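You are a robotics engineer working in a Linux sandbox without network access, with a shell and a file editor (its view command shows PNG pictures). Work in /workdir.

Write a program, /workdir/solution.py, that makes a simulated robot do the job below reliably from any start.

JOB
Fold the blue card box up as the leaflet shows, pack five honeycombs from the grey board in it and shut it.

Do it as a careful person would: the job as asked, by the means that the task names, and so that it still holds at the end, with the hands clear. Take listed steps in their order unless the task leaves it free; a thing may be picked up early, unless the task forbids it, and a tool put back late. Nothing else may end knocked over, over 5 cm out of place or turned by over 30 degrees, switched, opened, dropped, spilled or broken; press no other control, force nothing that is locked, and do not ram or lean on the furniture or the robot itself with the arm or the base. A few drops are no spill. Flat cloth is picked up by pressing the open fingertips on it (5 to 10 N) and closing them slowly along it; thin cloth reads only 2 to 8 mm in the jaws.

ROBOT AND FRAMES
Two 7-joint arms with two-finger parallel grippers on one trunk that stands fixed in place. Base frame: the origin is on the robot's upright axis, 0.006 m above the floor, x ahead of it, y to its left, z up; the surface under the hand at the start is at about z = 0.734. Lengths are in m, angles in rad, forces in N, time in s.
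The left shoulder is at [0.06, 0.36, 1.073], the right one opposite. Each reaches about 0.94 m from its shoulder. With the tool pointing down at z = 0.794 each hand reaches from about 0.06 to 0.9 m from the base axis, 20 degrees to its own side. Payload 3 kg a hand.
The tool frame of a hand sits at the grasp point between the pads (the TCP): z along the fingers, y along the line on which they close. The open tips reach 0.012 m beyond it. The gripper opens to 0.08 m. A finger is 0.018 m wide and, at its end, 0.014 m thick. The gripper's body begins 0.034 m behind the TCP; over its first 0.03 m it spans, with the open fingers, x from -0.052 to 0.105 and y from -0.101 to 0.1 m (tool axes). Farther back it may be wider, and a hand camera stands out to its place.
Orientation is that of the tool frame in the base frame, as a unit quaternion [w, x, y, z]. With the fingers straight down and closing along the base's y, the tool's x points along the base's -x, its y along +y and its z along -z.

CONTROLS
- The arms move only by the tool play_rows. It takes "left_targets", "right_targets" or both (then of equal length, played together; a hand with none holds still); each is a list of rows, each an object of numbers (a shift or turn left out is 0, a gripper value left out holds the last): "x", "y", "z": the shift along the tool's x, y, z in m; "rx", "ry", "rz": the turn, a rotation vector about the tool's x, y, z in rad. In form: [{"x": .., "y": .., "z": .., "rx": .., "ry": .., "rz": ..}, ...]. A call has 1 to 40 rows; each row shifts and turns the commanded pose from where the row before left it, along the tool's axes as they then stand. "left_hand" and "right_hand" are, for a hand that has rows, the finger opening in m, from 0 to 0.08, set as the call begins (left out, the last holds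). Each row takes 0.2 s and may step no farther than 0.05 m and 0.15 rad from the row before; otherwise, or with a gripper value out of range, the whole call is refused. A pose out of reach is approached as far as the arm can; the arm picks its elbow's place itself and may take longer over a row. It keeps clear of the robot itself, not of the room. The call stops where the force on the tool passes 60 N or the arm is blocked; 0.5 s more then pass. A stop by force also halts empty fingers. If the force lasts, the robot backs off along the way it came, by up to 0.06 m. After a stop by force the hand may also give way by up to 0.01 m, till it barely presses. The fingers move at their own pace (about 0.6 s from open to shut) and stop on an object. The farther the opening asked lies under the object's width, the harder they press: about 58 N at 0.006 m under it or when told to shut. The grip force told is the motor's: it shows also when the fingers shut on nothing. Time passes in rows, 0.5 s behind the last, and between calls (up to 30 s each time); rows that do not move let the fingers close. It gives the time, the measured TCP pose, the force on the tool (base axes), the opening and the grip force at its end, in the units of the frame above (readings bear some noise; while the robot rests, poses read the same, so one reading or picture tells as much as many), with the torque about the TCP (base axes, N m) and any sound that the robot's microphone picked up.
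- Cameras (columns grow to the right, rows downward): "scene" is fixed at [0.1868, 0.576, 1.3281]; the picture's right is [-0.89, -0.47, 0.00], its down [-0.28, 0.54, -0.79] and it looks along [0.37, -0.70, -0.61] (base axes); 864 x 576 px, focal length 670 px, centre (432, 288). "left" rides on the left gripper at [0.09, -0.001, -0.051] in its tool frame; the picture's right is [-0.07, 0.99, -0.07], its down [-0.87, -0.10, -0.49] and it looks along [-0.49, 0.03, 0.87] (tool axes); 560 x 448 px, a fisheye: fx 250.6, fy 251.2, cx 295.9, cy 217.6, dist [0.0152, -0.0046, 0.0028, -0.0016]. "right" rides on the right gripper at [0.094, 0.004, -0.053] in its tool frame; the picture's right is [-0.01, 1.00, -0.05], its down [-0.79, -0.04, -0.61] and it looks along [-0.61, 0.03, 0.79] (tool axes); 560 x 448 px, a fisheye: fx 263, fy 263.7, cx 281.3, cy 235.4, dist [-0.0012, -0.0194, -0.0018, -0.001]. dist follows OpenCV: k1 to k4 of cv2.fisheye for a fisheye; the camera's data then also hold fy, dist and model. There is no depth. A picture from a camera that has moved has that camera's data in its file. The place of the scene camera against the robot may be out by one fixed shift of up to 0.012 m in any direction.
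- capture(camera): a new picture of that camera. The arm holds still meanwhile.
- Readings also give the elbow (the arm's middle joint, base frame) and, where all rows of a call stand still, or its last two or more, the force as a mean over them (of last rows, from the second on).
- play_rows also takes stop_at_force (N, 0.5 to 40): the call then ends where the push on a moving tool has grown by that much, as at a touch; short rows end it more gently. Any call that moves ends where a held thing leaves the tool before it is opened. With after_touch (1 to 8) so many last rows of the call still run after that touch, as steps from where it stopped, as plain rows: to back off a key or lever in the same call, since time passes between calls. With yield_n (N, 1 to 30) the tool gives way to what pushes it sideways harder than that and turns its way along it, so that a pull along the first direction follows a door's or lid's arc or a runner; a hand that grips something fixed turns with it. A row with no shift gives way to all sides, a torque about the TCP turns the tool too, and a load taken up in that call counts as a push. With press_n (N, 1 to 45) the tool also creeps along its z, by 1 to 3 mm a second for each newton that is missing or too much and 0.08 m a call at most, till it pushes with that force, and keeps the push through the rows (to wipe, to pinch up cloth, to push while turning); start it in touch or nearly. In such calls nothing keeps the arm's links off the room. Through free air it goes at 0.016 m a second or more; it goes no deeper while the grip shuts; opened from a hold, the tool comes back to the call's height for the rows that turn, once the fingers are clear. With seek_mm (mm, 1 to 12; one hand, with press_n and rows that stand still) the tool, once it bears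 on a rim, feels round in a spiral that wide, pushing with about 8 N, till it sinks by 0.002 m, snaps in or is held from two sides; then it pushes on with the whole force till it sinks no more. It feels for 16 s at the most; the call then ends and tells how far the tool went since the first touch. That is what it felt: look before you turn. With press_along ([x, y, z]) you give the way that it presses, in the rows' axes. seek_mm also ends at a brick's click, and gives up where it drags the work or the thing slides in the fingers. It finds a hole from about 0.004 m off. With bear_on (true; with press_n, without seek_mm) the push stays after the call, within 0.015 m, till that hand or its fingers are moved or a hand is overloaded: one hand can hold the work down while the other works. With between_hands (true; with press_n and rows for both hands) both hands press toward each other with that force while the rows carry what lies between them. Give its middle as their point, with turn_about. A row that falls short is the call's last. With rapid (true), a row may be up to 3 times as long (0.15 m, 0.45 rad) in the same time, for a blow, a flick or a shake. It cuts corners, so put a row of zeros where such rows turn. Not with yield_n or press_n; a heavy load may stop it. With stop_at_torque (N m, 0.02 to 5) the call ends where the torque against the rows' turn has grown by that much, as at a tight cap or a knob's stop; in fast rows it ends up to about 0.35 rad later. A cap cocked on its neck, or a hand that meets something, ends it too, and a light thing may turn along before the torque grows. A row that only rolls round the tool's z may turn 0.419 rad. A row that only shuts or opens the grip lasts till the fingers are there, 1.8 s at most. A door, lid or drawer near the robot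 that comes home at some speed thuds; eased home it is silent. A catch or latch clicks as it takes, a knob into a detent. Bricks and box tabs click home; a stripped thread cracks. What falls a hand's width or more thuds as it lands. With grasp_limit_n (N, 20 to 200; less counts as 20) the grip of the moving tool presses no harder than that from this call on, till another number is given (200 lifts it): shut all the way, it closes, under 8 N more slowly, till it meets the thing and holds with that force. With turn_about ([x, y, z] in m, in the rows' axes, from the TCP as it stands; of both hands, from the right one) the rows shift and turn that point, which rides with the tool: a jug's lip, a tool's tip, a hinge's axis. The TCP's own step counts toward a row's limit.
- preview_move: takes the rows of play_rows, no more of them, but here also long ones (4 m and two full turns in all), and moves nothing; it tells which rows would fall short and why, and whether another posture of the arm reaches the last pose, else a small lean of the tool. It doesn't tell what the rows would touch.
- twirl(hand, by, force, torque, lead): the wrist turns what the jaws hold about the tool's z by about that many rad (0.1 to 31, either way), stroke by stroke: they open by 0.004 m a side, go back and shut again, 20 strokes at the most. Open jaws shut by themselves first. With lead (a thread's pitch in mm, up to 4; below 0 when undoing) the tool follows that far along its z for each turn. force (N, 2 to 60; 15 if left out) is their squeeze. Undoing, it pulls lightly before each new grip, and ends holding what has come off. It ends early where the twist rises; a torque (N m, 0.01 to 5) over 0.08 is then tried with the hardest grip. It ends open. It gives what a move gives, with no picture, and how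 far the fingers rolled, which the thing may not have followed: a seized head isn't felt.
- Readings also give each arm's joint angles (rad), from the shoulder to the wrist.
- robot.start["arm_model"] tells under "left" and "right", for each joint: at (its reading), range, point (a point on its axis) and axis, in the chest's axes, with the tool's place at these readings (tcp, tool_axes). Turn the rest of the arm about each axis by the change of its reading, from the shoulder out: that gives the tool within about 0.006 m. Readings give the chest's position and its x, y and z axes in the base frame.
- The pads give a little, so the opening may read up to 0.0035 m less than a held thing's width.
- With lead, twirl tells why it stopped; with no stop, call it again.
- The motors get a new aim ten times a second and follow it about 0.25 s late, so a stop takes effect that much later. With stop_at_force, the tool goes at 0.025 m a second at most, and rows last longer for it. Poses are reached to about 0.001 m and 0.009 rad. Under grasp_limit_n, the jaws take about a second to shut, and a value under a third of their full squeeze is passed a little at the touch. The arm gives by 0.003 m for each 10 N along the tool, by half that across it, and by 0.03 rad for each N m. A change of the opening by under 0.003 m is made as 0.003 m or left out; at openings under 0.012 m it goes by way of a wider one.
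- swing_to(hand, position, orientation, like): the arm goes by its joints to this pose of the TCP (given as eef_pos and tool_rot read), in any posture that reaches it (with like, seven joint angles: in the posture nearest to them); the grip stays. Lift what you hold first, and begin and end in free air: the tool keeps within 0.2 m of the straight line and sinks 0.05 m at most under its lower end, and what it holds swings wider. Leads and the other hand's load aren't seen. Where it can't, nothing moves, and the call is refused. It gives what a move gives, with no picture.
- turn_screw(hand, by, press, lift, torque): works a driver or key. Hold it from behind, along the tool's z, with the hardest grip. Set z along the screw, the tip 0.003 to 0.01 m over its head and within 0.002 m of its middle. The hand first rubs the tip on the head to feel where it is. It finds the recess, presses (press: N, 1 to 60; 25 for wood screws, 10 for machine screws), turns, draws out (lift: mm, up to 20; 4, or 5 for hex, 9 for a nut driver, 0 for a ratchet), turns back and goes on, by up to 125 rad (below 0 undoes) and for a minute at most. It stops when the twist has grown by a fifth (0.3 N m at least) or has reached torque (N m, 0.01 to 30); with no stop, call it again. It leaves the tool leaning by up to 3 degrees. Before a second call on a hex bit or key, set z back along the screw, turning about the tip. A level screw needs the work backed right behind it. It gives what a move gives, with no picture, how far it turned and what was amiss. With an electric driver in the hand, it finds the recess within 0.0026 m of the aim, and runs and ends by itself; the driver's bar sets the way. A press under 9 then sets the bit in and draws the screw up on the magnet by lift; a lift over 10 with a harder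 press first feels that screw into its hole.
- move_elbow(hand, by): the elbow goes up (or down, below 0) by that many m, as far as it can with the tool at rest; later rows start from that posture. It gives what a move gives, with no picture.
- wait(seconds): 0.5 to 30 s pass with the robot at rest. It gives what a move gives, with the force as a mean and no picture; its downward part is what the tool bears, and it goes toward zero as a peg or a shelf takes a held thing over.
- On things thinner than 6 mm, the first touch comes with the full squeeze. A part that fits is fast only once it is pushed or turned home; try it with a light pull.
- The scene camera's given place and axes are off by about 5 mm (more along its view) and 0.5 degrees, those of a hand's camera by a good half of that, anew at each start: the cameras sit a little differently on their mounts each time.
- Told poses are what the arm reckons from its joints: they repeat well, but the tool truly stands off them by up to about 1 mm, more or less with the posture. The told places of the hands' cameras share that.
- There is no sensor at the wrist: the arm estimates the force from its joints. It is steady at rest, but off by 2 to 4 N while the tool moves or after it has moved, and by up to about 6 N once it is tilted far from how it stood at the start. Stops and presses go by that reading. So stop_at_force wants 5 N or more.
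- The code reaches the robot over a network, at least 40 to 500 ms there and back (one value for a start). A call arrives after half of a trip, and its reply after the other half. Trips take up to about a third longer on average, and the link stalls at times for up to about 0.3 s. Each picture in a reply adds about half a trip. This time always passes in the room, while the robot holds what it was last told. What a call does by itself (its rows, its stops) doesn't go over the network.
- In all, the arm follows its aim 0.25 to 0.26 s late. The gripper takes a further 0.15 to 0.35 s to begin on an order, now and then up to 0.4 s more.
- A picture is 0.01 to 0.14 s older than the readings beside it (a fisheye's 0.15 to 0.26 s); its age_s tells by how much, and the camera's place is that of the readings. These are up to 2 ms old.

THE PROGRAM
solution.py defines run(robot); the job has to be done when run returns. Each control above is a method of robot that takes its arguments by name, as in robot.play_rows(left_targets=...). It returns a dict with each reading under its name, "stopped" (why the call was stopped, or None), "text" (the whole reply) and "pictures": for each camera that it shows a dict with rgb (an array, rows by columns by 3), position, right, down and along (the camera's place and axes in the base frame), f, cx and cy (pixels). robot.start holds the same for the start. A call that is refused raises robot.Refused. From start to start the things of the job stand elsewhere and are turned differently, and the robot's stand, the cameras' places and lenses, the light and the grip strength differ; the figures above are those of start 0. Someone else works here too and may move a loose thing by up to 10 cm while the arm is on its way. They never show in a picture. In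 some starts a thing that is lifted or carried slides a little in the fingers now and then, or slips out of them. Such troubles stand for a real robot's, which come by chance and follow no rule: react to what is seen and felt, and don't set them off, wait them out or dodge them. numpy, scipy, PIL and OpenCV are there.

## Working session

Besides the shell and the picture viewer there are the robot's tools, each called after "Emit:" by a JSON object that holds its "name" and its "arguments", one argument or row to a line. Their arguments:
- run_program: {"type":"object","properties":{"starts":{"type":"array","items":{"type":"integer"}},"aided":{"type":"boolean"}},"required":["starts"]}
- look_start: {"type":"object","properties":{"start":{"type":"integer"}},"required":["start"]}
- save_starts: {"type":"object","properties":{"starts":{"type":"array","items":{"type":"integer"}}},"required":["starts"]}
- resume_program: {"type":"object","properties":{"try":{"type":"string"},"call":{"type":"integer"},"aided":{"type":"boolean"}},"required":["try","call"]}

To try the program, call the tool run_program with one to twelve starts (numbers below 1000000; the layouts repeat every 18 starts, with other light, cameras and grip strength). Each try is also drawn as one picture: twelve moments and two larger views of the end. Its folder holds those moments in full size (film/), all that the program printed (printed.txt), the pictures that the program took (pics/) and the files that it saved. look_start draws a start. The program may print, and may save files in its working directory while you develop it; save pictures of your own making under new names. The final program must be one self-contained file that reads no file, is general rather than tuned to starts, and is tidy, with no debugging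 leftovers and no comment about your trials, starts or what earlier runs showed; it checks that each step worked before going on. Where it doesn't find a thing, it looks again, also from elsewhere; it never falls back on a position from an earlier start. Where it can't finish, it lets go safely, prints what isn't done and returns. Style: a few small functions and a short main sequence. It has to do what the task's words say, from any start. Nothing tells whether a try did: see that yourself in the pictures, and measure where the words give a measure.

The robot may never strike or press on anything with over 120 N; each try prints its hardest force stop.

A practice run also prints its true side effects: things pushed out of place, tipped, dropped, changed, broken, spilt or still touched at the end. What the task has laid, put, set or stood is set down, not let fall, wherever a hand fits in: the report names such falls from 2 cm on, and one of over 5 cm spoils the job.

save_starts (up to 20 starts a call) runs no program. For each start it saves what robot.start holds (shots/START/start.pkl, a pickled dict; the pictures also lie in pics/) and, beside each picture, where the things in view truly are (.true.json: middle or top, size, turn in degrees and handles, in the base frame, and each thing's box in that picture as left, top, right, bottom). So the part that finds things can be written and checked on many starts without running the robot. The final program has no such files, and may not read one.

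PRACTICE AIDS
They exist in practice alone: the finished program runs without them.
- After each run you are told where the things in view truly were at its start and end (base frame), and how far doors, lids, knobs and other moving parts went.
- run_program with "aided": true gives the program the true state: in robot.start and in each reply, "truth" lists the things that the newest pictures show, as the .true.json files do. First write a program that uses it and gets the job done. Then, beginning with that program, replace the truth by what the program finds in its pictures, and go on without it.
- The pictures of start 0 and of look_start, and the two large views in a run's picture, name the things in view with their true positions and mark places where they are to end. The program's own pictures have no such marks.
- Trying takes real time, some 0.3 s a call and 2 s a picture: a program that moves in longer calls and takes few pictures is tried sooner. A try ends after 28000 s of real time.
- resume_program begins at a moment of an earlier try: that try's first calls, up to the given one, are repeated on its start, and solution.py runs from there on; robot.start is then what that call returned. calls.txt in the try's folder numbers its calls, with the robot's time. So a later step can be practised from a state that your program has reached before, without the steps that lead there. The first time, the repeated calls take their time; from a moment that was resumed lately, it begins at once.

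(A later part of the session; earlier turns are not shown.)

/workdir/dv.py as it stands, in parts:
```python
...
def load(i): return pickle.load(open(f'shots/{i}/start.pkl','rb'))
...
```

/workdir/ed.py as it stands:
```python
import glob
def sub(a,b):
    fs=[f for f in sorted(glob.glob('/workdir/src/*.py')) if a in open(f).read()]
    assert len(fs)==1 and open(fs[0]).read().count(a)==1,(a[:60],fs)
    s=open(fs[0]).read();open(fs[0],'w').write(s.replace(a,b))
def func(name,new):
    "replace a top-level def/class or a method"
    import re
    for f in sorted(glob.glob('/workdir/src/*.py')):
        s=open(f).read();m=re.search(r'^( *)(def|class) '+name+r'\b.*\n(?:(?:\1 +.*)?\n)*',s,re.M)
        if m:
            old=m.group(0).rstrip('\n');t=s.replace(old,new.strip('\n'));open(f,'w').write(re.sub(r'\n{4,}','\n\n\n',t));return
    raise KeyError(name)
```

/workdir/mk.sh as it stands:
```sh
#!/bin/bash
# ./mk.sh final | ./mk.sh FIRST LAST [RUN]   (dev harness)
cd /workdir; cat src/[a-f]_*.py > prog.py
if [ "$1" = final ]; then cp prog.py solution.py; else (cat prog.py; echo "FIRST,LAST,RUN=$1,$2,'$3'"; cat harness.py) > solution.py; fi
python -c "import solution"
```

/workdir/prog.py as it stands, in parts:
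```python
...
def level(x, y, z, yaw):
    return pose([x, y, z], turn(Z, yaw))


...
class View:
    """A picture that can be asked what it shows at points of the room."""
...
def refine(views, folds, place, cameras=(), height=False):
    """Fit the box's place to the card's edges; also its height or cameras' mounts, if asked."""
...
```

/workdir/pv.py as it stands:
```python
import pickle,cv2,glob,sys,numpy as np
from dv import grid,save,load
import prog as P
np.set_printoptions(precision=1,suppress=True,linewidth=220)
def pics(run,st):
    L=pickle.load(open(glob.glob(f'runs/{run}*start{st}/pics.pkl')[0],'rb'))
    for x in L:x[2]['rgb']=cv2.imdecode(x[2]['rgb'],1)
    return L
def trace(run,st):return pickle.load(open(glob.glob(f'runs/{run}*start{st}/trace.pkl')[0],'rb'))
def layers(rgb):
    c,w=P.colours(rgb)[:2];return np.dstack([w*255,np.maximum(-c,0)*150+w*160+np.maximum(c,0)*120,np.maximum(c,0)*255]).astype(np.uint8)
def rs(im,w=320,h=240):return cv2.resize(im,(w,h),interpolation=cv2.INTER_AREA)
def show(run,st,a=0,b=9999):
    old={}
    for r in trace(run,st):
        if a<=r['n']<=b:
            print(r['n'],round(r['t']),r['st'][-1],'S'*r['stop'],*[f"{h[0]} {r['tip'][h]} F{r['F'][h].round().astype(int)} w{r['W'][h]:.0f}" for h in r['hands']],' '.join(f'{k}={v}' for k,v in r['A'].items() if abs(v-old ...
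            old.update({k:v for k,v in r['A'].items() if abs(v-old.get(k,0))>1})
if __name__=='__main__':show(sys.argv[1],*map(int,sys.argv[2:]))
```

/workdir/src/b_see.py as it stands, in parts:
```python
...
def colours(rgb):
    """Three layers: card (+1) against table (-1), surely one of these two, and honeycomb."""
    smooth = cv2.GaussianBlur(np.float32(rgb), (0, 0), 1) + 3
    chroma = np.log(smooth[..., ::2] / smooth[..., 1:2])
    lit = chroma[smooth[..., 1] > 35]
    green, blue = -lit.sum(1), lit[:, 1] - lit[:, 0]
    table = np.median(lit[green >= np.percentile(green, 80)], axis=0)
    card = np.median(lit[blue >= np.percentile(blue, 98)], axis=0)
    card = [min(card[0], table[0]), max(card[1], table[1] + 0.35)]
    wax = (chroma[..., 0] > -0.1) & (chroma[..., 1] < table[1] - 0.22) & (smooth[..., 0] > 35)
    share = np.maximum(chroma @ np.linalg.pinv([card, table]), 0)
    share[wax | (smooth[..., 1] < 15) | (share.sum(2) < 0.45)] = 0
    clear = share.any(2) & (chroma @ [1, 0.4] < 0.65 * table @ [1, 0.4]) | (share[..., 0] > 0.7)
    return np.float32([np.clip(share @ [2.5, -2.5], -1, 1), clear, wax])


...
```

View /workdir/v/a.png

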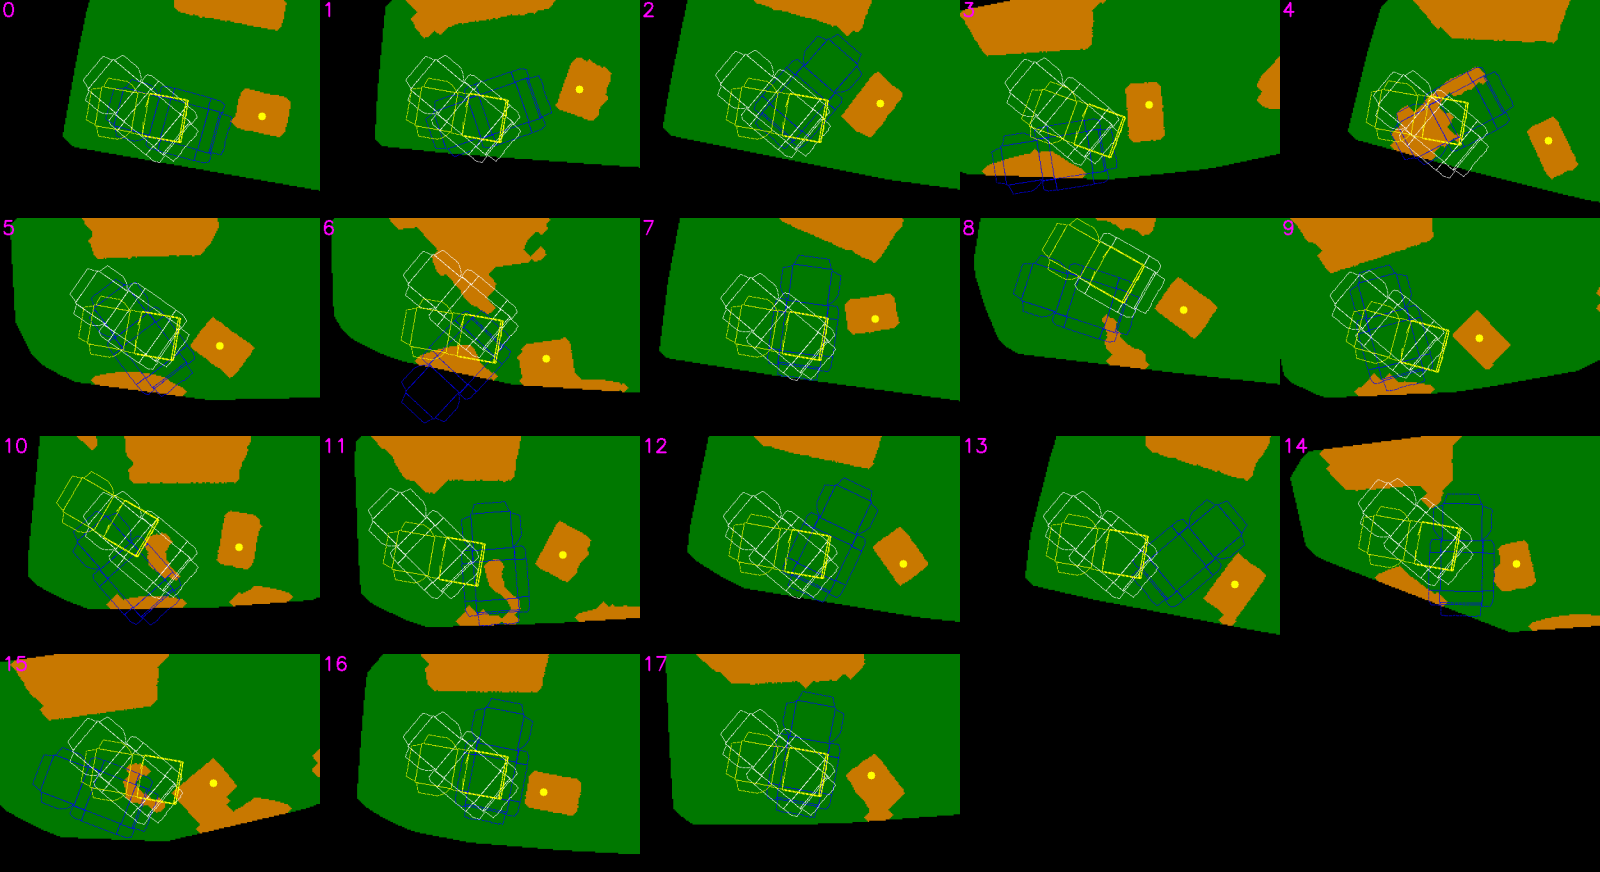

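```bash
cd /workdir && python - <<'E'
from ed import *
sub("(share[..., 0] > 0.7)","(share[..., 0] > 0.5)")
E
./mk.sh 0 7
```

```text
(no output)
```

Emit:
{"name": "run_program", "arguments": {
  "starts": [3,6,8,13],
  "aided": true
}}

```text
start 3: the program ran to its end; ended at 388 s after 171 calls; force stops 0; side effects: cake box is still touched; cake box inner is still touched; picture: runs/047_start3/film.png
truly, at the start (base frame, m): blue card box middle [0.395, 0.293, 0.738], turned 9.0 degrees; honeycomb middle [0.647, -0.04, 0.765], turned -89.0 degrees; blue card box inside top [0.395, 0.294, 0.74], turned 9.0 degrees; honeycomb middle [0.628, 0.027, 0.765], turned -176.0 degrees; honeycomb middle [0.478, 0.017, 0.765], turned -140.0 degrees; honeycomb middle [0.5, -0.035, 0.765], turned -83.0 degrees; honeycomb middle [0.567, -0.013, 0.765], turned 64.0 degrees; blue card box right side middle [0.498, 0.31, 0.738], turned to 0.0 degrees (shut 90.0, open 0.0); blue card box right back ear middle [0.481, 0.407, 0.738], turned to 0.0 degrees (shut 90.0, open 0.0); blue card box right front ear middle [0.514, 0.209, 0.738], turned to -0.0 degrees (shut 90.0, open 0.0); blue card box right lid wing middle [0.456, 0.501, 0.738], turned to 0.0 degrees (shut 90.0, open 0.0); blue card box back wall middle [0.379, 0.391, 0.738], turned to -0.0 degrees (shut 90.0, open 0.0); box leaflet middle [0.893, 0.417, 0.869], turned -86.0 degrees; blue card box front wall middle [0.411, 0.195, 0.738], turned to -0.0 degrees (shut 90.0, open 0.0); blue card box wall top middle [0.415, 0.169, 0.738], turned to -0.0 degrees (shut 90.0, open 0.0); blue card box inner wall middle [0.419, 0.144, 0.738], turned to 0.0 degrees (shut 90.0, open 0.0)
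truly, at the end (base frame, m): blue card box middle [0.513, 0.303, 0.738], turned -47.0 degrees; honeycomb middle [0.628, 0.027, 0.765], turned -176.0 degrees; honeycomb middle [0.478, 0.017, 0.765], turned -140.0 degrees; honeycomb middle [0.5, -0.035, 0.765], turned -83.0 degrees; blue card box wall top middle [0.462, 0.255, 0.785], turned to 60.6 degrees (shut 90.0, open 0.0); blue card box inner wall middle [0.48, 0.272, 0.792], turned to 10.8 degrees (shut 90.0, open 0.0); blue card box left back ear middle [0.528, 0.401, 0.765], turned to 79.8 degrees (shut 90.0, open 0.0); blue card box front wall middle [0.458, 0.252, 0.761], turned to 93.8 degrees (shut 90.0, open 0.0); blue card box right front ear middle [0.509, 0.217, 0.765], turned to 114.2 degrees (shut 90.0, open 0.0); blue card box left side middle [0.454, 0.365, 0.761], turned to 80.1 degrees (shut 90.0, open 0.0); blue card box back wall middle [0.585, 0.371, 0.738], turned to 0.0 degrees (shut 90.0, open 0.0); blue card box left front ear middle [0.427, 0.304, 0.765], turned to 113.7 degrees (shut 90.0, open 0.0); blue card box right side middle [0.572, 0.241, 0.761], turned to 80.0 degrees (shut 90.0, open 0.0); blue card box right back ear middle [0.611, 0.312, 0.765], turned to 80.2 degrees (shut 90.0, open 0.0); blue card box lid middle [0.654, 0.436, 0.738], turned to -0.0 degrees (shut 90.0, open 0.0); blue card box left lid wing middle [0.591, 0.506, 0.738], turned to 0.1 degrees (shut 90.0, open 0.0)
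truly, parts that move: blue card box right side turns from 90 (shut) to 0 (open) degrees: 0 at the start, 0 to 145.7 on the way, 80 at the end; blue card box right back ear turns from 90 (shut) to 0 (open) degrees: 0 at the start, -26.9 to 137.5 on the way, 80.2 at the end; blue card box right front ear turns from 90 (shut) to 0 (open) degrees: -0 at the start, -26.9 to 131.7 on the way, 114.2 at the end; blue card box right lid wing turns from 90 (shut) to 0 (open) degrees: 0 at the start, 0 to 0.1 on the way, 0.1 at the end; blue card box back wall turns from 90 (shut) to 0 (open) degrees: -0 at the start, -0 to -0 on the way, 0 at the end; blue card box front wall turns from 90 (shut) to 0 (open) degrees: -0 at the start, -0 to 97.5 on the way, 93.8 at the end; blue card box wall top turns from 90 (shut) to 0 (open) degrees: -0 at the start, -0 to 60.6 on the way, 60.6 at the end; blue card box inner wall turns from 90 (shut) to 0 (open) degrees: 0 at the start, 0 to 12.1 on the way, 10.8 at the end
FAILED Stuck("stopped in row 24 (right hand): the force on the tool changed by as much as was asked; the commanded pose now lies on the row's line, as

start 6: the program ran to its end; ended at 377 s after 168 calls; force stops 0; side effects: cake box is still touched; cake box inner is still touched; picture: runs/047_start6/film.png
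truly, at the start (base frame, m): blue card box middle [0.462, 0.156, 0.736], turned 47.0 degrees; honeycomb middle [0.429, -0.228, 0.763], turned 73.0 degrees; blue card box inside top [0.461, 0.157, 0.737], turned 47.0 degrees; honeycomb middle [0.456, -0.114, 0.763], turned -36.0 degrees; honeycomb middle [0.453, -0.171, 0.763], turned -73.0 degrees; honeycomb middle [0.507, -0.223, 0.763], turned 71.0 degrees; honeycomb middle [0.381, -0.114, 0.763], turned 97.0 degrees; blue card box right front ear middle [0.608, 0.162, 0.736], turned to -0.0 degrees (shut 90.0, open 0.0); grey board middle [0.444, -0.165, 0.744], turned 9.0 degrees; blue card box right side middle [0.534, 0.232, 0.736], turned to 0.0 degrees (shut 90.0, open 0.0); blue card box wall top middle [0.553, 0.07, 0.736], turned to -0.0 degrees (shut 90.0, open 0.0); blue card box front wall middle [0.534, 0.088, 0.736], turned to -0.0 degrees (shut 90.0, open 0.0); blue card box inner wall middle [0.572, 0.052, 0.736], turned to 0.0 degrees (shut 90.0, open 0.0); box leaflet middle [0.901, 0.066, 0.867], turned -81.0 degrees; blue card box right back ear middle [0.462, 0.299, 0.736], turned to 0.0 degrees (shut 90.0, open 0.0); blue card box left front ear middle [0.465, 0.01, 0.736], turned to -0.0 degrees (shut 90.0, open 0.0)
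truly, at the end (base frame, m): blue card box middle [0.519, 0.155, 0.736], turned -41.0 degrees; blue card box wall top middle [0.474, 0.102, 0.782], turned to 60.7 degrees (shut 90.0, open 0.0); blue card box inner wall middle [0.49, 0.12, 0.789], turned to 9.6 degrees (shut 90.0, open 0.0); blue card box left back ear middle [0.524, 0.255, 0.762], turned to 77.7 degrees (shut 90.0, open 0.0); blue card box front wall middle [0.471, 0.098, 0.758], turned to 94.3 degrees (shut 90.0, open 0.0); blue card box right front ear middle [0.527, 0.07, 0.762], turned to 119.4 degrees (shut 90.0, open 0.0); blue card box left side middle [0.455, 0.211, 0.758], turned to 79.3 degrees (shut 90.0, open 0.0); blue card box back wall middle [0.584, 0.23, 0.736], turned to 0.1 degrees (shut 90.0, open 0.0); blue card box left front ear middle [0.434, 0.148, 0.762], turned to 115.8 degrees (shut 90.0, open 0.0); blue card box right side middle [0.584, 0.099, 0.758], turned to 79.6 degrees (shut 90.0, open 0.0); blue card box right back ear middle [0.617, 0.175, 0.762], turned to 77.9 degrees (shut 90.0, open 0.0); blue card box lid middle [0.646, 0.301, 0.736], turned to -0.1 degrees (shut 90.0, open 0.0); blue card box left lid wing middle [0.576, 0.365, 0.736], turned to 0.1 degrees (shut 90.0, open 0.0); blue card box right lid wing middle [0.719, 0.242, 0.736], turned to 0.1 degrees (shut 90.0, open 0.0); blue card box lid flap middle [0.704, 0.369, 0.736], turned to 0.0 degrees (shut 90.0, open 0.0); box leaflet middle [0.901, 0.066, 0.867], turned -81.0 degrees
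truly, parts that move: blue card box right front ear turns from 90 (shut) to 0 (open) degrees: -0 at the start, -24 to 132.7 on the way, 119.4 at the end; blue card box right side turns from 90 (shut) to 0 (open) degrees: 0 at the start, 0 to 144.7 on the way, 79.6 at the end; blue card box wall top turns from 90 (shut) to 0 (open) degrees: -0 at the start, -0 to 60.7 on the way, 60.7 at the end; blue card box front wall turns from 90 (shut) to 0 (open) degrees: -0 at the start, -0 to 97.8 on the way, 94.3 at the end; blue card box inner wall turns from 90 (shut) to 0 (open) degrees: 0 at the start, 0 to 11.9 on the way, 9.6 at the end; blue card box right back ear turns from 90 (shut) to 0 (open) degrees: 0 at the start, -24 to 135.5 on the way, 77.9 at the end; blue card box left front ear turns from 90 (shut) to 0 (open) degrees: -0 at the start, -13.7 to 132.9 on the way, 115.8 at the end; blue card box right lid wing turns from 90 (shut) to 0 (open) degrees: 0 at the start, 0 to 0.1 on the way, 0.1 at the end
FAILED Stuck("stopped in row 24 (right hand): the force on the tool changed by as much as was asked; the commanded pose now lies on the row's line, as

start 8: the program ran to its end; ended at 348 s after 148 calls; force stops 0; side effects: cake box is still touched; cake box left front ear is still touched; picture: runs/047_start8/film.png
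truly, at the start (base frame, m): blue card box middle [0.67, 0.211, 0.746], turned -18.0 degrees; honeycomb middle [0.703, -0.108, 0.771], turned 71.0 degrees; blue card box inside top [0.671, 0.212, 0.747], turned -18.0 degrees; honeycomb middle [0.628, -0.212, 0.771], turned 5.0 degrees; honeycomb middle [0.622, -0.143, 0.771], turned -43.0 degrees; honeycomb middle [0.65, -0.095, 0.771], turned 71.0 degrees; honeycomb middle [0.562, -0.17, 0.771], turned -12.0 degrees; blue card box left side middle [0.571, 0.242, 0.746], turned to 0.0 degrees (shut 90.0, open 0.0); blue card box front wall middle [0.64, 0.116, 0.746], turned to -0.0 degrees (shut 90.0, open 0.0); blue card box left front ear middle [0.54, 0.145, 0.746], turned to -0.0 degrees (shut 90.0, open 0.0); blue card box wall top middle [0.632, 0.091, 0.746], turned to -0.0 degrees (shut 90.0, open 0.0); blue card box inner wall middle [0.624, 0.067, 0.746], turned to 0.0 degrees (shut 90.0, open 0.0); blue card box left back ear middle [0.601, 0.336, 0.746], turned to 0.0 degrees (shut 90.0, open 0.0); blue card box back wall middle [0.7, 0.305, 0.746], turned to -0.0 degrees (shut 90.0, open 0.0); blue card box right side middle [0.769, 0.179, 0.746], turned to 0.0 degrees (shut 90.0, open 0.0); blue card box right front ear middle [0.738, 0.082, 0.746], turned to -0.0 degrees (shut 90.0, open 0.0)
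truly, at the end (base frame, m): blue card box middle [0.569, 0.136, 0.746], turned -38.0 degrees; honeycomb middle [0.703, -0.108, 0.771], turned 71.0 degrees; blue card box inside top [0.57, 0.138, 0.747], turned -38.0 degrees; honeycomb middle [0.628, -0.212, 0.771], turned 5.0 degrees; honeycomb middle [0.622, -0.143, 0.771], turned -43.0 degrees; honeycomb middle [0.65, -0.095, 0.771], turned 71.0 degrees; honeycomb middle [0.562, -0.17, 0.771], turned -12.0 degrees; blue card box left back ear middle [0.566, 0.239, 0.775], turned to 76.4 degrees (shut 90.0, open 0.0); blue card box left front ear middle [0.43, 0.119, 0.764], turned to -18.0 degrees (shut 90.0, open 0.0); blue card box left side middle [0.499, 0.192, 0.767], turned to 70.0 degrees (shut 90.0, open 0.0); blue card box back wall middle [0.63, 0.214, 0.746], turned to 0.0 degrees (shut 90.0, open 0.0); blue card box wall top middle [0.491, 0.038, 0.746], turned to 0.2 degrees (shut 90.0, open 0.0); blue card box inner wall middle [0.475, 0.018, 0.746], turned to 0.2 degrees (shut 90.0, open 0.0); blue card box front wall middle [0.507, 0.059, 0.746], turned to 0.0 degrees (shut 90.0, open 0.0); blue card box right back ear middle [0.665, 0.159, 0.773], turned to 79.1 degrees (shut 90.0, open 0.0); blue card box right side middle [0.636, 0.083, 0.768], turned to 78.1 degrees (shut 90.0, open 0.0)
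truly, parts that move: blue card box left side turns from 90 (shut) to 0 (open) degrees: 0 at the start, 0 to 150.9 on the way, 70 at the end; blue card box front wall turns from 90 (shut) to 0 (open) degrees: -0 at the start, -0 to -0 on the way, 0 at the end; blue card box left front ear turns from 90 (shut) to 0 (open) degrees: -0 at the start, -46.1 to -0 on the way, -18 at the end; blue card box wall top turns from 90 (shut) to 0 (open) degrees: -0 at the start, -0.2 to 0.2 on the way, 0.2 at the end; blue card box inner wall turns from 90 (shut) to 0 (open) degrees: 0 at the start, 0 to 0.2 on the way, 0.2 at the end; blue card box left back ear turns from 90 (shut) to 0 (open) degrees: 0 at the start, -46 to 135 on the way, 76.4 at the end; blue card box back wall turns from 90 (shut) to 0 (open) degrees: -0 at the start, -0 to -0 on the way, 0 at the end; blue card box right side turns from 90 (shut) to 0 (open) degrees: 0 at the start, 0 to 145.8 on the way, 78.1 at the end
FAILED Stuck("stopped in row 7 (right hand): the force on the tool changed by as much as was asked; the commanded pose now lies on the row's line, as

start 13: the program ran to its end; ended at 354 s after 156 calls; force stops 0; side effects: cake box is still touched; cake box inner is still touched; picture: runs/047_start13/film.png
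truly, at the start (base frame, m): blue card box middle [0.506, -0.126, 0.743], turned -140.0 degrees; honeycomb middle [0.42, -0.413, 0.769], turned 78.0 degrees; blue card box inside top [0.507, -0.127, 0.745], turned -140.0 degrees; honeycomb middle [0.413, -0.332, 0.769], turned -133.0 degrees; honeycomb middle [0.372, -0.286, 0.769], turned 105.0 degrees; honeycomb middle [0.504, -0.358, 0.769], turned 15.0 degrees; honeycomb middle [0.331, -0.322, 0.769], turned -27.0 degrees; grey board middle [0.403, -0.346, 0.751], turned -127.0 degrees; blue card box left side middle [0.586, -0.059, 0.743], turned to 0.0 degrees (shut 90.0, open 0.0); blue card box left back ear middle [0.649, -0.135, 0.743], turned to 0.0 degrees (shut 90.0, open 0.0); blue card box left front ear middle [0.521, 0.019, 0.743], turned to -0.0 degrees (shut 90.0, open 0.0); blue card box back wall middle [0.569, -0.202, 0.743], turned to -0.0 degrees (shut 90.0, open 0.0); blue card box front wall middle [0.443, -0.049, 0.743], turned to -0.0 degrees (shut 90.0, open 0.0); blue card box right lid wing middle [0.558, -0.337, 0.743], turned to 0.0 degrees (shut 90.0, open 0.0); blue card box wall top middle [0.426, -0.029, 0.743], turned to -0.0 degrees (shut 90.0, open 0.0); blue card box left lid wing middle [0.703, -0.217, 0.743], turned to 0.0 degrees (shut 90.0, open 0.0)
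truly, at the end (base frame, m): blue card box middle [0.537, 0.131, 0.743], turned -40.0 degrees; honeycomb middle [0.42, -0.413, 0.769], turned 78.0 degrees; honeycomb middle [0.413, -0.332, 0.769], turned -133.0 degrees; honeycomb middle [0.504, -0.358, 0.769], turned 15.0 degrees; honeycomb middle [0.331, -0.322, 0.769], turned -27.0 degrees; blue card box wall top middle [0.491, 0.076, 0.79], turned to 63.6 degrees (shut 90.0, open 0.0); blue card box inner wall middle [0.507, 0.095, 0.796], turned to 13.3 degrees (shut 90.0, open 0.0); blue card box left back ear middle [0.541, 0.229, 0.769], turned to 77.6 degrees (shut 90.0, open 0.0); blue card box front wall middle [0.488, 0.072, 0.766], turned to 92.1 degrees (shut 90.0, open 0.0); blue card box right front ear middle [0.539, 0.045, 0.769], turned to 107.2 degrees (shut 90.0, open 0.0); blue card box left side middle [0.472, 0.185, 0.766], turned to 83.0 degrees (shut 90.0, open 0.0); blue card box back wall middle [0.6, 0.207, 0.743], turned to 0.1 degrees (shut 90.0, open 0.0); blue card box left front ear middle [0.451, 0.117, 0.769], turned to 106.0 degrees (shut 90.0, open 0.0); blue card box right side middle [0.602, 0.077, 0.766], turned to 83.1 degrees (shut 90.0, open 0.0); blue card box right back ear middle [0.633, 0.153, 0.769], turned to 78.1 degrees (shut 90.0, open 0.0); blue card box lid middle [0.66, 0.28, 0.744], turned to -0.1 degrees (shut 90.0, open 0.0)
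truly, parts that move: blue card box left side turns from 90 (shut) to 0 (open) degrees: 0 at the start, 0 to 139.5 on the way, 83 at the end; blue card box left back ear turns from 90 (shut) to 0 (open) degrees: 0 at the start, -10.7 to 134.1 on the way, 77.6 at the end; blue card box left front ear turns from 90 (shut) to 0 (open) degrees: -0 at the start, -10.7 to 133.5 on the way, 106 at the end; blue card box back wall turns from 90 (shut) to 0 (open) degrees: -0 at the start, -0 to 0.1 on the way, 0.1 at the end; blue card box front wall turns from 90 (shut) to 0 (open) degrees: -0 at the start, -0 to 96 on the way, 92.1 at the end; blue card box right lid wing turns from 90 (shut) to 0 (open) degrees: 0 at the start, 0 to 0 on the way, 0 at the end; blue card box wall top turns from 90 (shut) to 0 (open) degrees: -0 at the start, -0 to 63.6 on the way, 63.6 at the end; blue card box left lid wing turns from 90 (shut) to 0 (open) degrees: 0 at the start, 0 to 0 on the way, 0 at the end
FAILED Stuck("stopped in row 24 (right hand): the force on the tool changed by as much as was asked; the commanded pose now lies on the row's line, as
```

```bash
cd /workdir; for d in runs/047*; do echo $d; cat $d/dev.txt; done
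```

```text
runs/047_start13
0 survey call 10 t 18 err [ 0.7  0.8 -2.9] 0.8  clr 196 l7 hand 6
   slide 20 to [540.  130.  743.1 -40. ] goal [540.  130.  744.4 -40. ] err (array([ 2.7, -1.7, -0.6]), -2.0)
1 slide call 25 t 54 err [-0.7  1.3 -0.6] -0.5  clr 111 wrist bump 16
2 calib call 46 t 87 err [0.1 0.6 0. ] -0.0  clr 104 l7 hand 26
3 right side call 65 t 141 err [-4.  -2.4 -1. ] -2.1 RBE=-9 RS=85 RFE=-9 clr 51 hand hand 61
4 left side call 85 t 188 err [ 8.5  3.8 -1. ] -5.9 LS=82 clr 53 palm hand 80
   slide 96 to [540.  130.  743.1 -40. ] goal [540.  130.  742.5 -40. ] err (array([-1.5, -1.3, -0.6]), -1.0)
5 left back ear call 120 t 271 err [-1.7 -1.  -1.6] -0.8 LS=79 LBE=78 RBE=78 RS=80 clr 16 hand hand 111
6 left front ear call 143 t 323 err [-0.6 -0.1 -1.6] -0.2 LS=77 LFE=77 RS=78 RFE=79 clr 19 hand hand 133
7 front call 153 t 353 err [ 0.2  3.4 -1.6] 0.6 LS=83 LFE=106 FW=92 WT=63 RS=83 RFE=107 IW=13 clr 47 l7 palm 153
FAILED Stuck("stopped in row 24 (right hand): the force on the tool changed by as much as was asked; the commanded pose now lies on the row's line, as far along as the tool got") ['<lambda>:833', 'fold:769', 'fold_front:570', 'ease:325', 'move:321']
runs/047_start3
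0 survey call 10 t 18 err [ 1.  -0.1 -2.3] -0.6  clr 274 hand hand 7
   slide 20 to [510.  300.  737.6 -45. ] goal [510.  300.  738.8 -45. ] err (array([-9.9, -1.4, -1.1]), 10.0)
   slide 34 to [510.  300.  737.6 -45. ] goal [510.  300.  738.8 -45. ] err (array([-0. ,  2.8, -1.1]), 1.0)
1 slide call 39 t 88 err [ 1.4  0.9 -1.1] -0.2  clr 80 wrist l6 19
2 calib call 60 t 119 err [-0.5  2.4 -0.8] -0.1  clr 68 hand bump 51
3 right side call 79 t 172 err [-1.2  1.3 -0.8] -0.0 RS=86 RBE=-12 RFE=-12 clr 53 hand hand 75
4 left side call 99 t 219 err [ 8.7  6.4 -0.8] -5.6 LS=83 clr 53 hand hand 95
   slide 111 to [510.  300.  737.7 -45. ] goal [510.  300.  737.3 -45. ] err (array([-0.7,  6.4, -1.2]), -2.0)
5 left back ear call 135 t 307 err [-0.1  1.4 -1.2] -0.3 RS=79 RBE=80 LBE=80 LS=79 clr 16 hand hand 125
6 left front ear call 158 t 358 err [-1.4  2.1 -1.2] -0.1 RS=76 RFE=76 LS=77 LFE=74 clr 20 hand hand 148
7 front call 168 t 388 err [-1.3  2.6 -1.2] -0.1 RS=80 RFE=114 FW=94 WT=60 IW=11 LS=80 LFE=114 clr 45 l7 palm 168
FAILED Stuck("stopped in row 24 (right hand): the force on the tool changed by as much as was asked; the commanded pose now lies on the row's line, as far along as the tool got") ['<lambda>:833', 'fold:769', 'fold_front:570', 'ease:325', 'move:321']
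runs/047_start6
0 survey call 10 t 17 err [0.2 4.  1.1] 0.5  clr 272 hand hand 7
   slide 20 to [520.  150.  735.2 -40. ] goal [520.  150.  733.4 -40. ] err (array([-2.4,  4.5, -0.7]), 7.0)
   slide 32 to [520.  150.  735.1 -40. ] goal [520.  150.  733.4 -40. ] err (array([-3.2,  3.8, -0.6]), 0.0)
1 slide call 37 t 82 err [-2.3  2.1 -0.6] -0.4  clr 119 wrist l6 19
2 calib call 58 t 116 err [-0.2 -0.5 -0. ] -0.1  clr 107 hand hand 49
3 right side call 77 t 167 err [-4. -2. -0.] -1.0 RFE=-10 RS=85 RBE=-10 clr 53 hand hand 73
4 left side call 97 t 213 err [ 8.1  3.1 -0. ] -5.8 LS=83 clr 54 hand hand 93
   slide 108 to [520. 150. 735. -40.] goal [520.  150.  734.5 -40. ] err (array([-2.6,  3.1, -0.5]), -2.0)
5 left back ear call 132 t 296 err [ 0.3  0.2 -0.5] -0.3 RS=80 RBE=78 LS=77 LBE=78 clr 18 hand hand 122
6 left front ear call 155 t 346 err [-1.7 -0.4 -0.5] 1.0 RFE=77 RS=77 LFE=77 LS=80 clr 17 hand hand 145
7 front call 165 t 376 err [-1.4  1.9 -0.5] 0.8 RFE=119 RS=80 WT=60 FW=94 IW=10 LFE=116 clr 46 l7 palm 165
FAILED Stuck("stopped in row 24 (right hand): the force on the tool changed by as much as was asked; the commanded pose now lies on the row's line, as far along as the tool got") ['<lambda>:833', 'fold:769', 'fold_front:570', 'ease:325', 'move:321']
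runs/047_start8
0 survey call 10 t 18 err [ 7.1 -3.6 -3.4] 0.8  clr 273 hand hand 7
   slide 20 to [560.  140.  745.6 -40. ] goal [560.  140.  747.9 -40. ] err (array([28.1, 45.8, -1.1]), 9.0)
   slide 34 to [560.  140.  745.4 -40. ] goal [560.  140.  747.9 -40. ] err (array([16.6, 19.1, -0.9]), 6.0)
   slide 48 to [560.  140.  745.6 -40. ] goal [560.  140.  747.9 -40. ] err (array([ 9.6,  4.1, -1.1]), 3.0)
1 slide call 53 t 126 err [ 6.9 -0.1 -1.1] 0.1  clr 110 wrist l6 20
2 calib call 74 t 162 err [ 0.5  0.8 -0.5] -0.4  clr 107 hand hand 65
3 right side call 93 t 215 err [-1.2 -0.4 -0.5] -0.4 RS=86 RFE=-12 RBE=-12 clr 54 hand hand 89
4 left side call 113 t 266 err [ 2.3  1.7 -0.5] -0.8 LS=89 LFE=-23 LBE=-23 clr 52 hand hand 109
5 left back ear call 128 t 310 err [-3.   0.7 -0.5] -0.5 LS=80 LBE=76 RS=80 RBE=79 clr 18 hand hand 119
6 left front ear call 145 t 346 err [ 0.8  0.7 -0.5] 0.2 LS=70 LFE=-18 RS=78 RFE=71 clr 19 hand hand 141
FAILED Stuck("stopped in row 7 (right hand): the force on the tool changed by as much as was asked; the commanded pose now lies on the row's line, as far along as the tool got") ['<lambda>:833', 'fold:769', 'fold_ears:542', 'ease:325', 'move:321']
```

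```bash
cd /workdir && python pv.py 047 6 69 75 | cut -c1-150; python pv.py 047 6 83 95 | cut -c1-150; python pv.py 047 6 159 165| cut -c1-170;  python pv.py 047 8 18 19; grep -n -A22 "^def carry" steps.py; sed -n '/^ *95/p;/^95/p' runs/047_start6/calls.txt | cut -c1-300
```

```text
69 141 feel_edge:501  r [148.6 -45.9   8.2] F[-1  0  1] w0  e
70 142 touch:332 S r [148.6 -46.3   0.1] F[ 0 -3  3] w0  e
71 144 feel_edge:505  r [138.4 -44.6   0.4] F[ 6 -2  0] w0  e
72 152 crease:523  r [ 60.1 -44.8  21. ] F[ 5 -5 12] w0 RS=142 RFE=-14 RBE=-14 e [-4. -2. -0.] -1.0
73 160 wait:338  RS=145 RFE=-24 RBE=-24 e [-4. -2. -0.] -1.0
74 165 crease:525  r [126.9 -44.9  80.5] F[0 0 0] w0 RS=85 RFE=-10 RBE=-10 e [-4. -2. -0.] -1.0
75 167 withdraw:372  r [ 110.1 -130.5  188.8] F[-1 -1  1] w0  e [-4. -2. -0.] -1.0
83 177 hold:349  r [ 40.  -43.9  11. ] F[-1  0  1] w0 RS=85 RFE=-10 RBE=-10 e
84 178 touch:332 S r [ 39.4 -43.8   4.6] F[-1 -1  1] w0  e
85 180 hold:354  r [ 39.5 -44.    4.2] F[-2  2 32] w0  e
88 184 feel_edge:500  l [-148.7   45.5   45.1] F[-1  0 -2] w0  e
89 187 feel_edge:501  l [-149.3   45.9    7.7] F[0 0 0] w0  e
90 188 touch:332 S l [-149.9   45.    -0. ] F[0 0 1] w0  e
91 190 feel_edge:505  l [-137.6   46.7    0.4] F[-11   2   5] w0  e
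92 198 crease:523  l [-56.   44.9  19.6] F[-7 -1 10] w0 LS=140 LBE=-10 LFE=-10 e [ 8.1  3.1 -0. ] -4.8
93 206 wait:338  LBE=-14 LFE=-14 e [ 8.1  3.1 -0. ] -5.8
94 211 crease:525  l [-126.    46.1   80.2] F[-1  0 -1] w0 LS=83 LBE=-1 LFE=-1 e [ 8.1  3.1 -0. ] -5.8
95 213 withdraw:372  l [-144.   166.1  190.7] F[-1  0  0] w0  e [ 8.1  3.1 -0. ] -5.8
159 353 feel_edge:501  r [  14.  -213.2    7.1] F[ 0 -1  2] w33 LBE=78 LS=80 RBE=78 LFE=77 RS=77 RFE=77 e
160 354 touch:332 S r [  13.7 -213.3   -0.4] F[ 0 -1  2] w33  e
161 356 feel_edge:505  r [  15.2 -200.    -0.3] F[  1 -13   6] w30  e
162 360 fold_front:566  r [  15.  -199.6   -0.5] F[  0 -11   6] w31  e
163 369 fold_front:567  r [ 12.9 -86.7  70.9] F[ 1 -5  0] w32 IW=10 WT=12 FW=94 LS=78 RFE=106 LFE=109 e
164 371 fold_front:567  r [ 13.  -65.9  57.5] F[ 1 -5  3] w32 WT=41 IW=12 FW=98 LS=72 RFE=132 LFE=122 e
165 376 fold_front:570 S r [ 14.4 -62.5  51.7] F[ 0 -6  6] w32 WT=60 IW=10 FW=94 RFE=119 LS=79 LFE=116 RS=80 e [-1.4  1.9 -0.5] 0.8
18 47 slide:471  l [-30.3  -3.7   0.7] F[ 3  8 13] w0 r [-104.1 -202.     0.2] F[ 7  6 14] w0  e [-27.5 -69.4  -3.4] -11.4
19 48 slide:471  l [-37.7 -14.8   0.8] F[ 3  7 12] w0 r [-116.8 -210.1    0.3] F[ 9  5 13] w0  e [-31.2 -73.9  -3.4] -12.4
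62:def carry(b,way,k=1):
63-    S={H[k]:(np.array([89*k,-147.5,0]),np.array([k,-1,0])*.7,k),H[-k]:(np.array([-116.5*k,139.5,0]),np.array([-k,.45,0]),-k)}
64-    G=lambda h,d,z:at(S[h][0]+d*S[h][1]+z*Z,att(out(S[h][2])))
65-    b.go({h:[G(h,10,70),G(h,10,8)] for h in S},width={h:0 for h in S});z={}
66-    for h in S:b.touch(h);z[h]=b.now(h)[2,3]-12+.5;b.go({h:G(h,10,z[h])})
67-    print(z);b.go({h:G(h,0,z[h]) for h in S},step=4)
68-    b.F[2,3]+=np.mean(list(z.values()))-.5;m=np.mean(list(z.values()))-.5
69-    P=[np.eye(4)]+[np.linalg.inv(b.F)@pose([x,y,b.F[2,3]],turn(Z,a)) for x,y,a in way]
70-    P=[blend(A,B,t) for A,B in zip(P,P[1:]) for t in np.linspace(0,1,2+int(gap(A,B)[1]/.06))[1:]]
71-    b.go({h:[T@G(h,0,z[h]-m) for T in P] for h in S},step=15);b.F=b.F@P[-1]
72-    b.go({h:[G(h,8,2),G(h,10,30),G(h,10,90)] for h in S},step=15);b.tell('carried')
73-def crease(b,h,c,d,L,A,cams,key):
74-    """panel of width L on hinge through c, pointing to heading d; cams: camera heading for lift and for push"""
75-    D=heading(d);y=np.sign(att(cams[0])[:,1]@-D);P=np.array([0,14*y,12.]);Q=np.array([-9,0,12.]) if cams[1]!=cams[0] else P
76-    def arc(a):
77-        k=np.interp(a,[65,105],[0,1]);r=np.interp(a,[55,90],[L-3.5,L-9]);cs,n=heading(a)[:2]
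78-        return at(np.r_[c,0]+D*r*cs+Z*r*n,att(cams[0]*(1-k)+cams[1]*k,np.interp(a,[10,60],[0,14]),d),P*(1-k)+Q*k)
79-    O=pose(D*10)
80-    b.go({h:[pose(Z*75)@O@arc(0),pose(Z*10)@O@arc(0)]},width={h:0})
81-    b.touch(h);b.F[2,3]+=b.now(h)[2,3]-12
82-    b.go({h:[O@arc(0),arc(0)]},step=3)
83-    for a in range(30,A+1,25):b.go({h:[arc(k) for k in range(a-20,a+1,5)]},step=5);print(a,rep(b,h,key),end='')
84-    b.wait(8)
95 213.3 s play_rows
95 213.3 s play_rows
```

```bash
cd /workdir; cat > t23.py <<'E'
from pv import *
from prog import *
import time
for run,st in ('046',0),('046',11),('046',14),('047',3),('047',6),('047',8),('047',13):
    L=pics(run,st);M={c:np.zeros(6) for c in ('scene',*HANDS)}
    V=[View(c,p,M) for c,p in load(st)['pictures'].items()]+[View(x[1],x[2],M) for x in L[:6]]
    def err(p,T):t=T[''];return (np.linalg.inv(level(*p))@np.r_[np.array(t['centre'])*1000-1.5*Z,1])[:3],round(t['yaw']-p[3],1)
    t0=time.time();p=refine(V[3:6],{},L[3][3],height=True);p=refine(V,{},p,list(M),True);print(st,*err(p,L[5][6]),round(time.time()-t0),end=' | ')
    k=[i for i,x in enumerate(L) if x[1]=='scene' and not x[4]][-2]
    for j in range(3):
        x=L[k+j];q=x[3].copy();q[2]=x[6]['']['centre'][2]*1000-1;print(x[1][0],*err(refine([View(x[1],x[2],M)],{},q),x[6]),end=' ')
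    print()
E
python t23.py
```

```text
0 [ 0.7  0.4 -0.5] 0.4 13 | s [ 0.4  1.3 -0.5] 0.1 l [ 1.4  0.3 -0.5] 0.4 r [ 0.8  0.2 -0.5] 0.1 
11 [-0.8  0.7 -7.7] 0.4 10 | s [ 1.5 -2.5 -0.5] 0.2 l [-2.  -0.7 -0.5] 0.4 r [ 1.6  0.5 -0.5] 0.3 
14 [-0.2 -0.8  2.4] -0.0 12 | s [-21.4 -11.1  -0.5] -6.4 l [ 2.5 -1.1 -0.5] -0.1 r [-3.1 -0.8 -0.5] -0.0 
3 [ 0.   2.2 -5.1] -0.4 9 | s [-3.2  1.4 -0.5] -0.3 r [ 0.1 -0.3 -0.5] 0.1 s [-2.7  1.6 -0.5] 0.1 
6 [ 0.1 -0.  -0.3] 0.4 7 | s [-0.1  2.  -0.5] -0.3 r [ 1.1  0.8 -0.5] -0.3 s [-4.1  2.2 -0.5] 0.3 
8 [ 0.9  1.6 -7.2] -0.2 9 | s [-0.9  2.6 -0.5] -0.1 r [ 1.4 -0.6 -0.5] 0.0 s [-0.5  2.7 -0.5] 0.5 
13 [0.  1.  0.6] 0.6 8 | s [-1.2  1.3 -0.5] 0.1 r [-0.3  2.2 -0.5] -0.0 s [-1.3  1.3 -0.5] 0.1 
```

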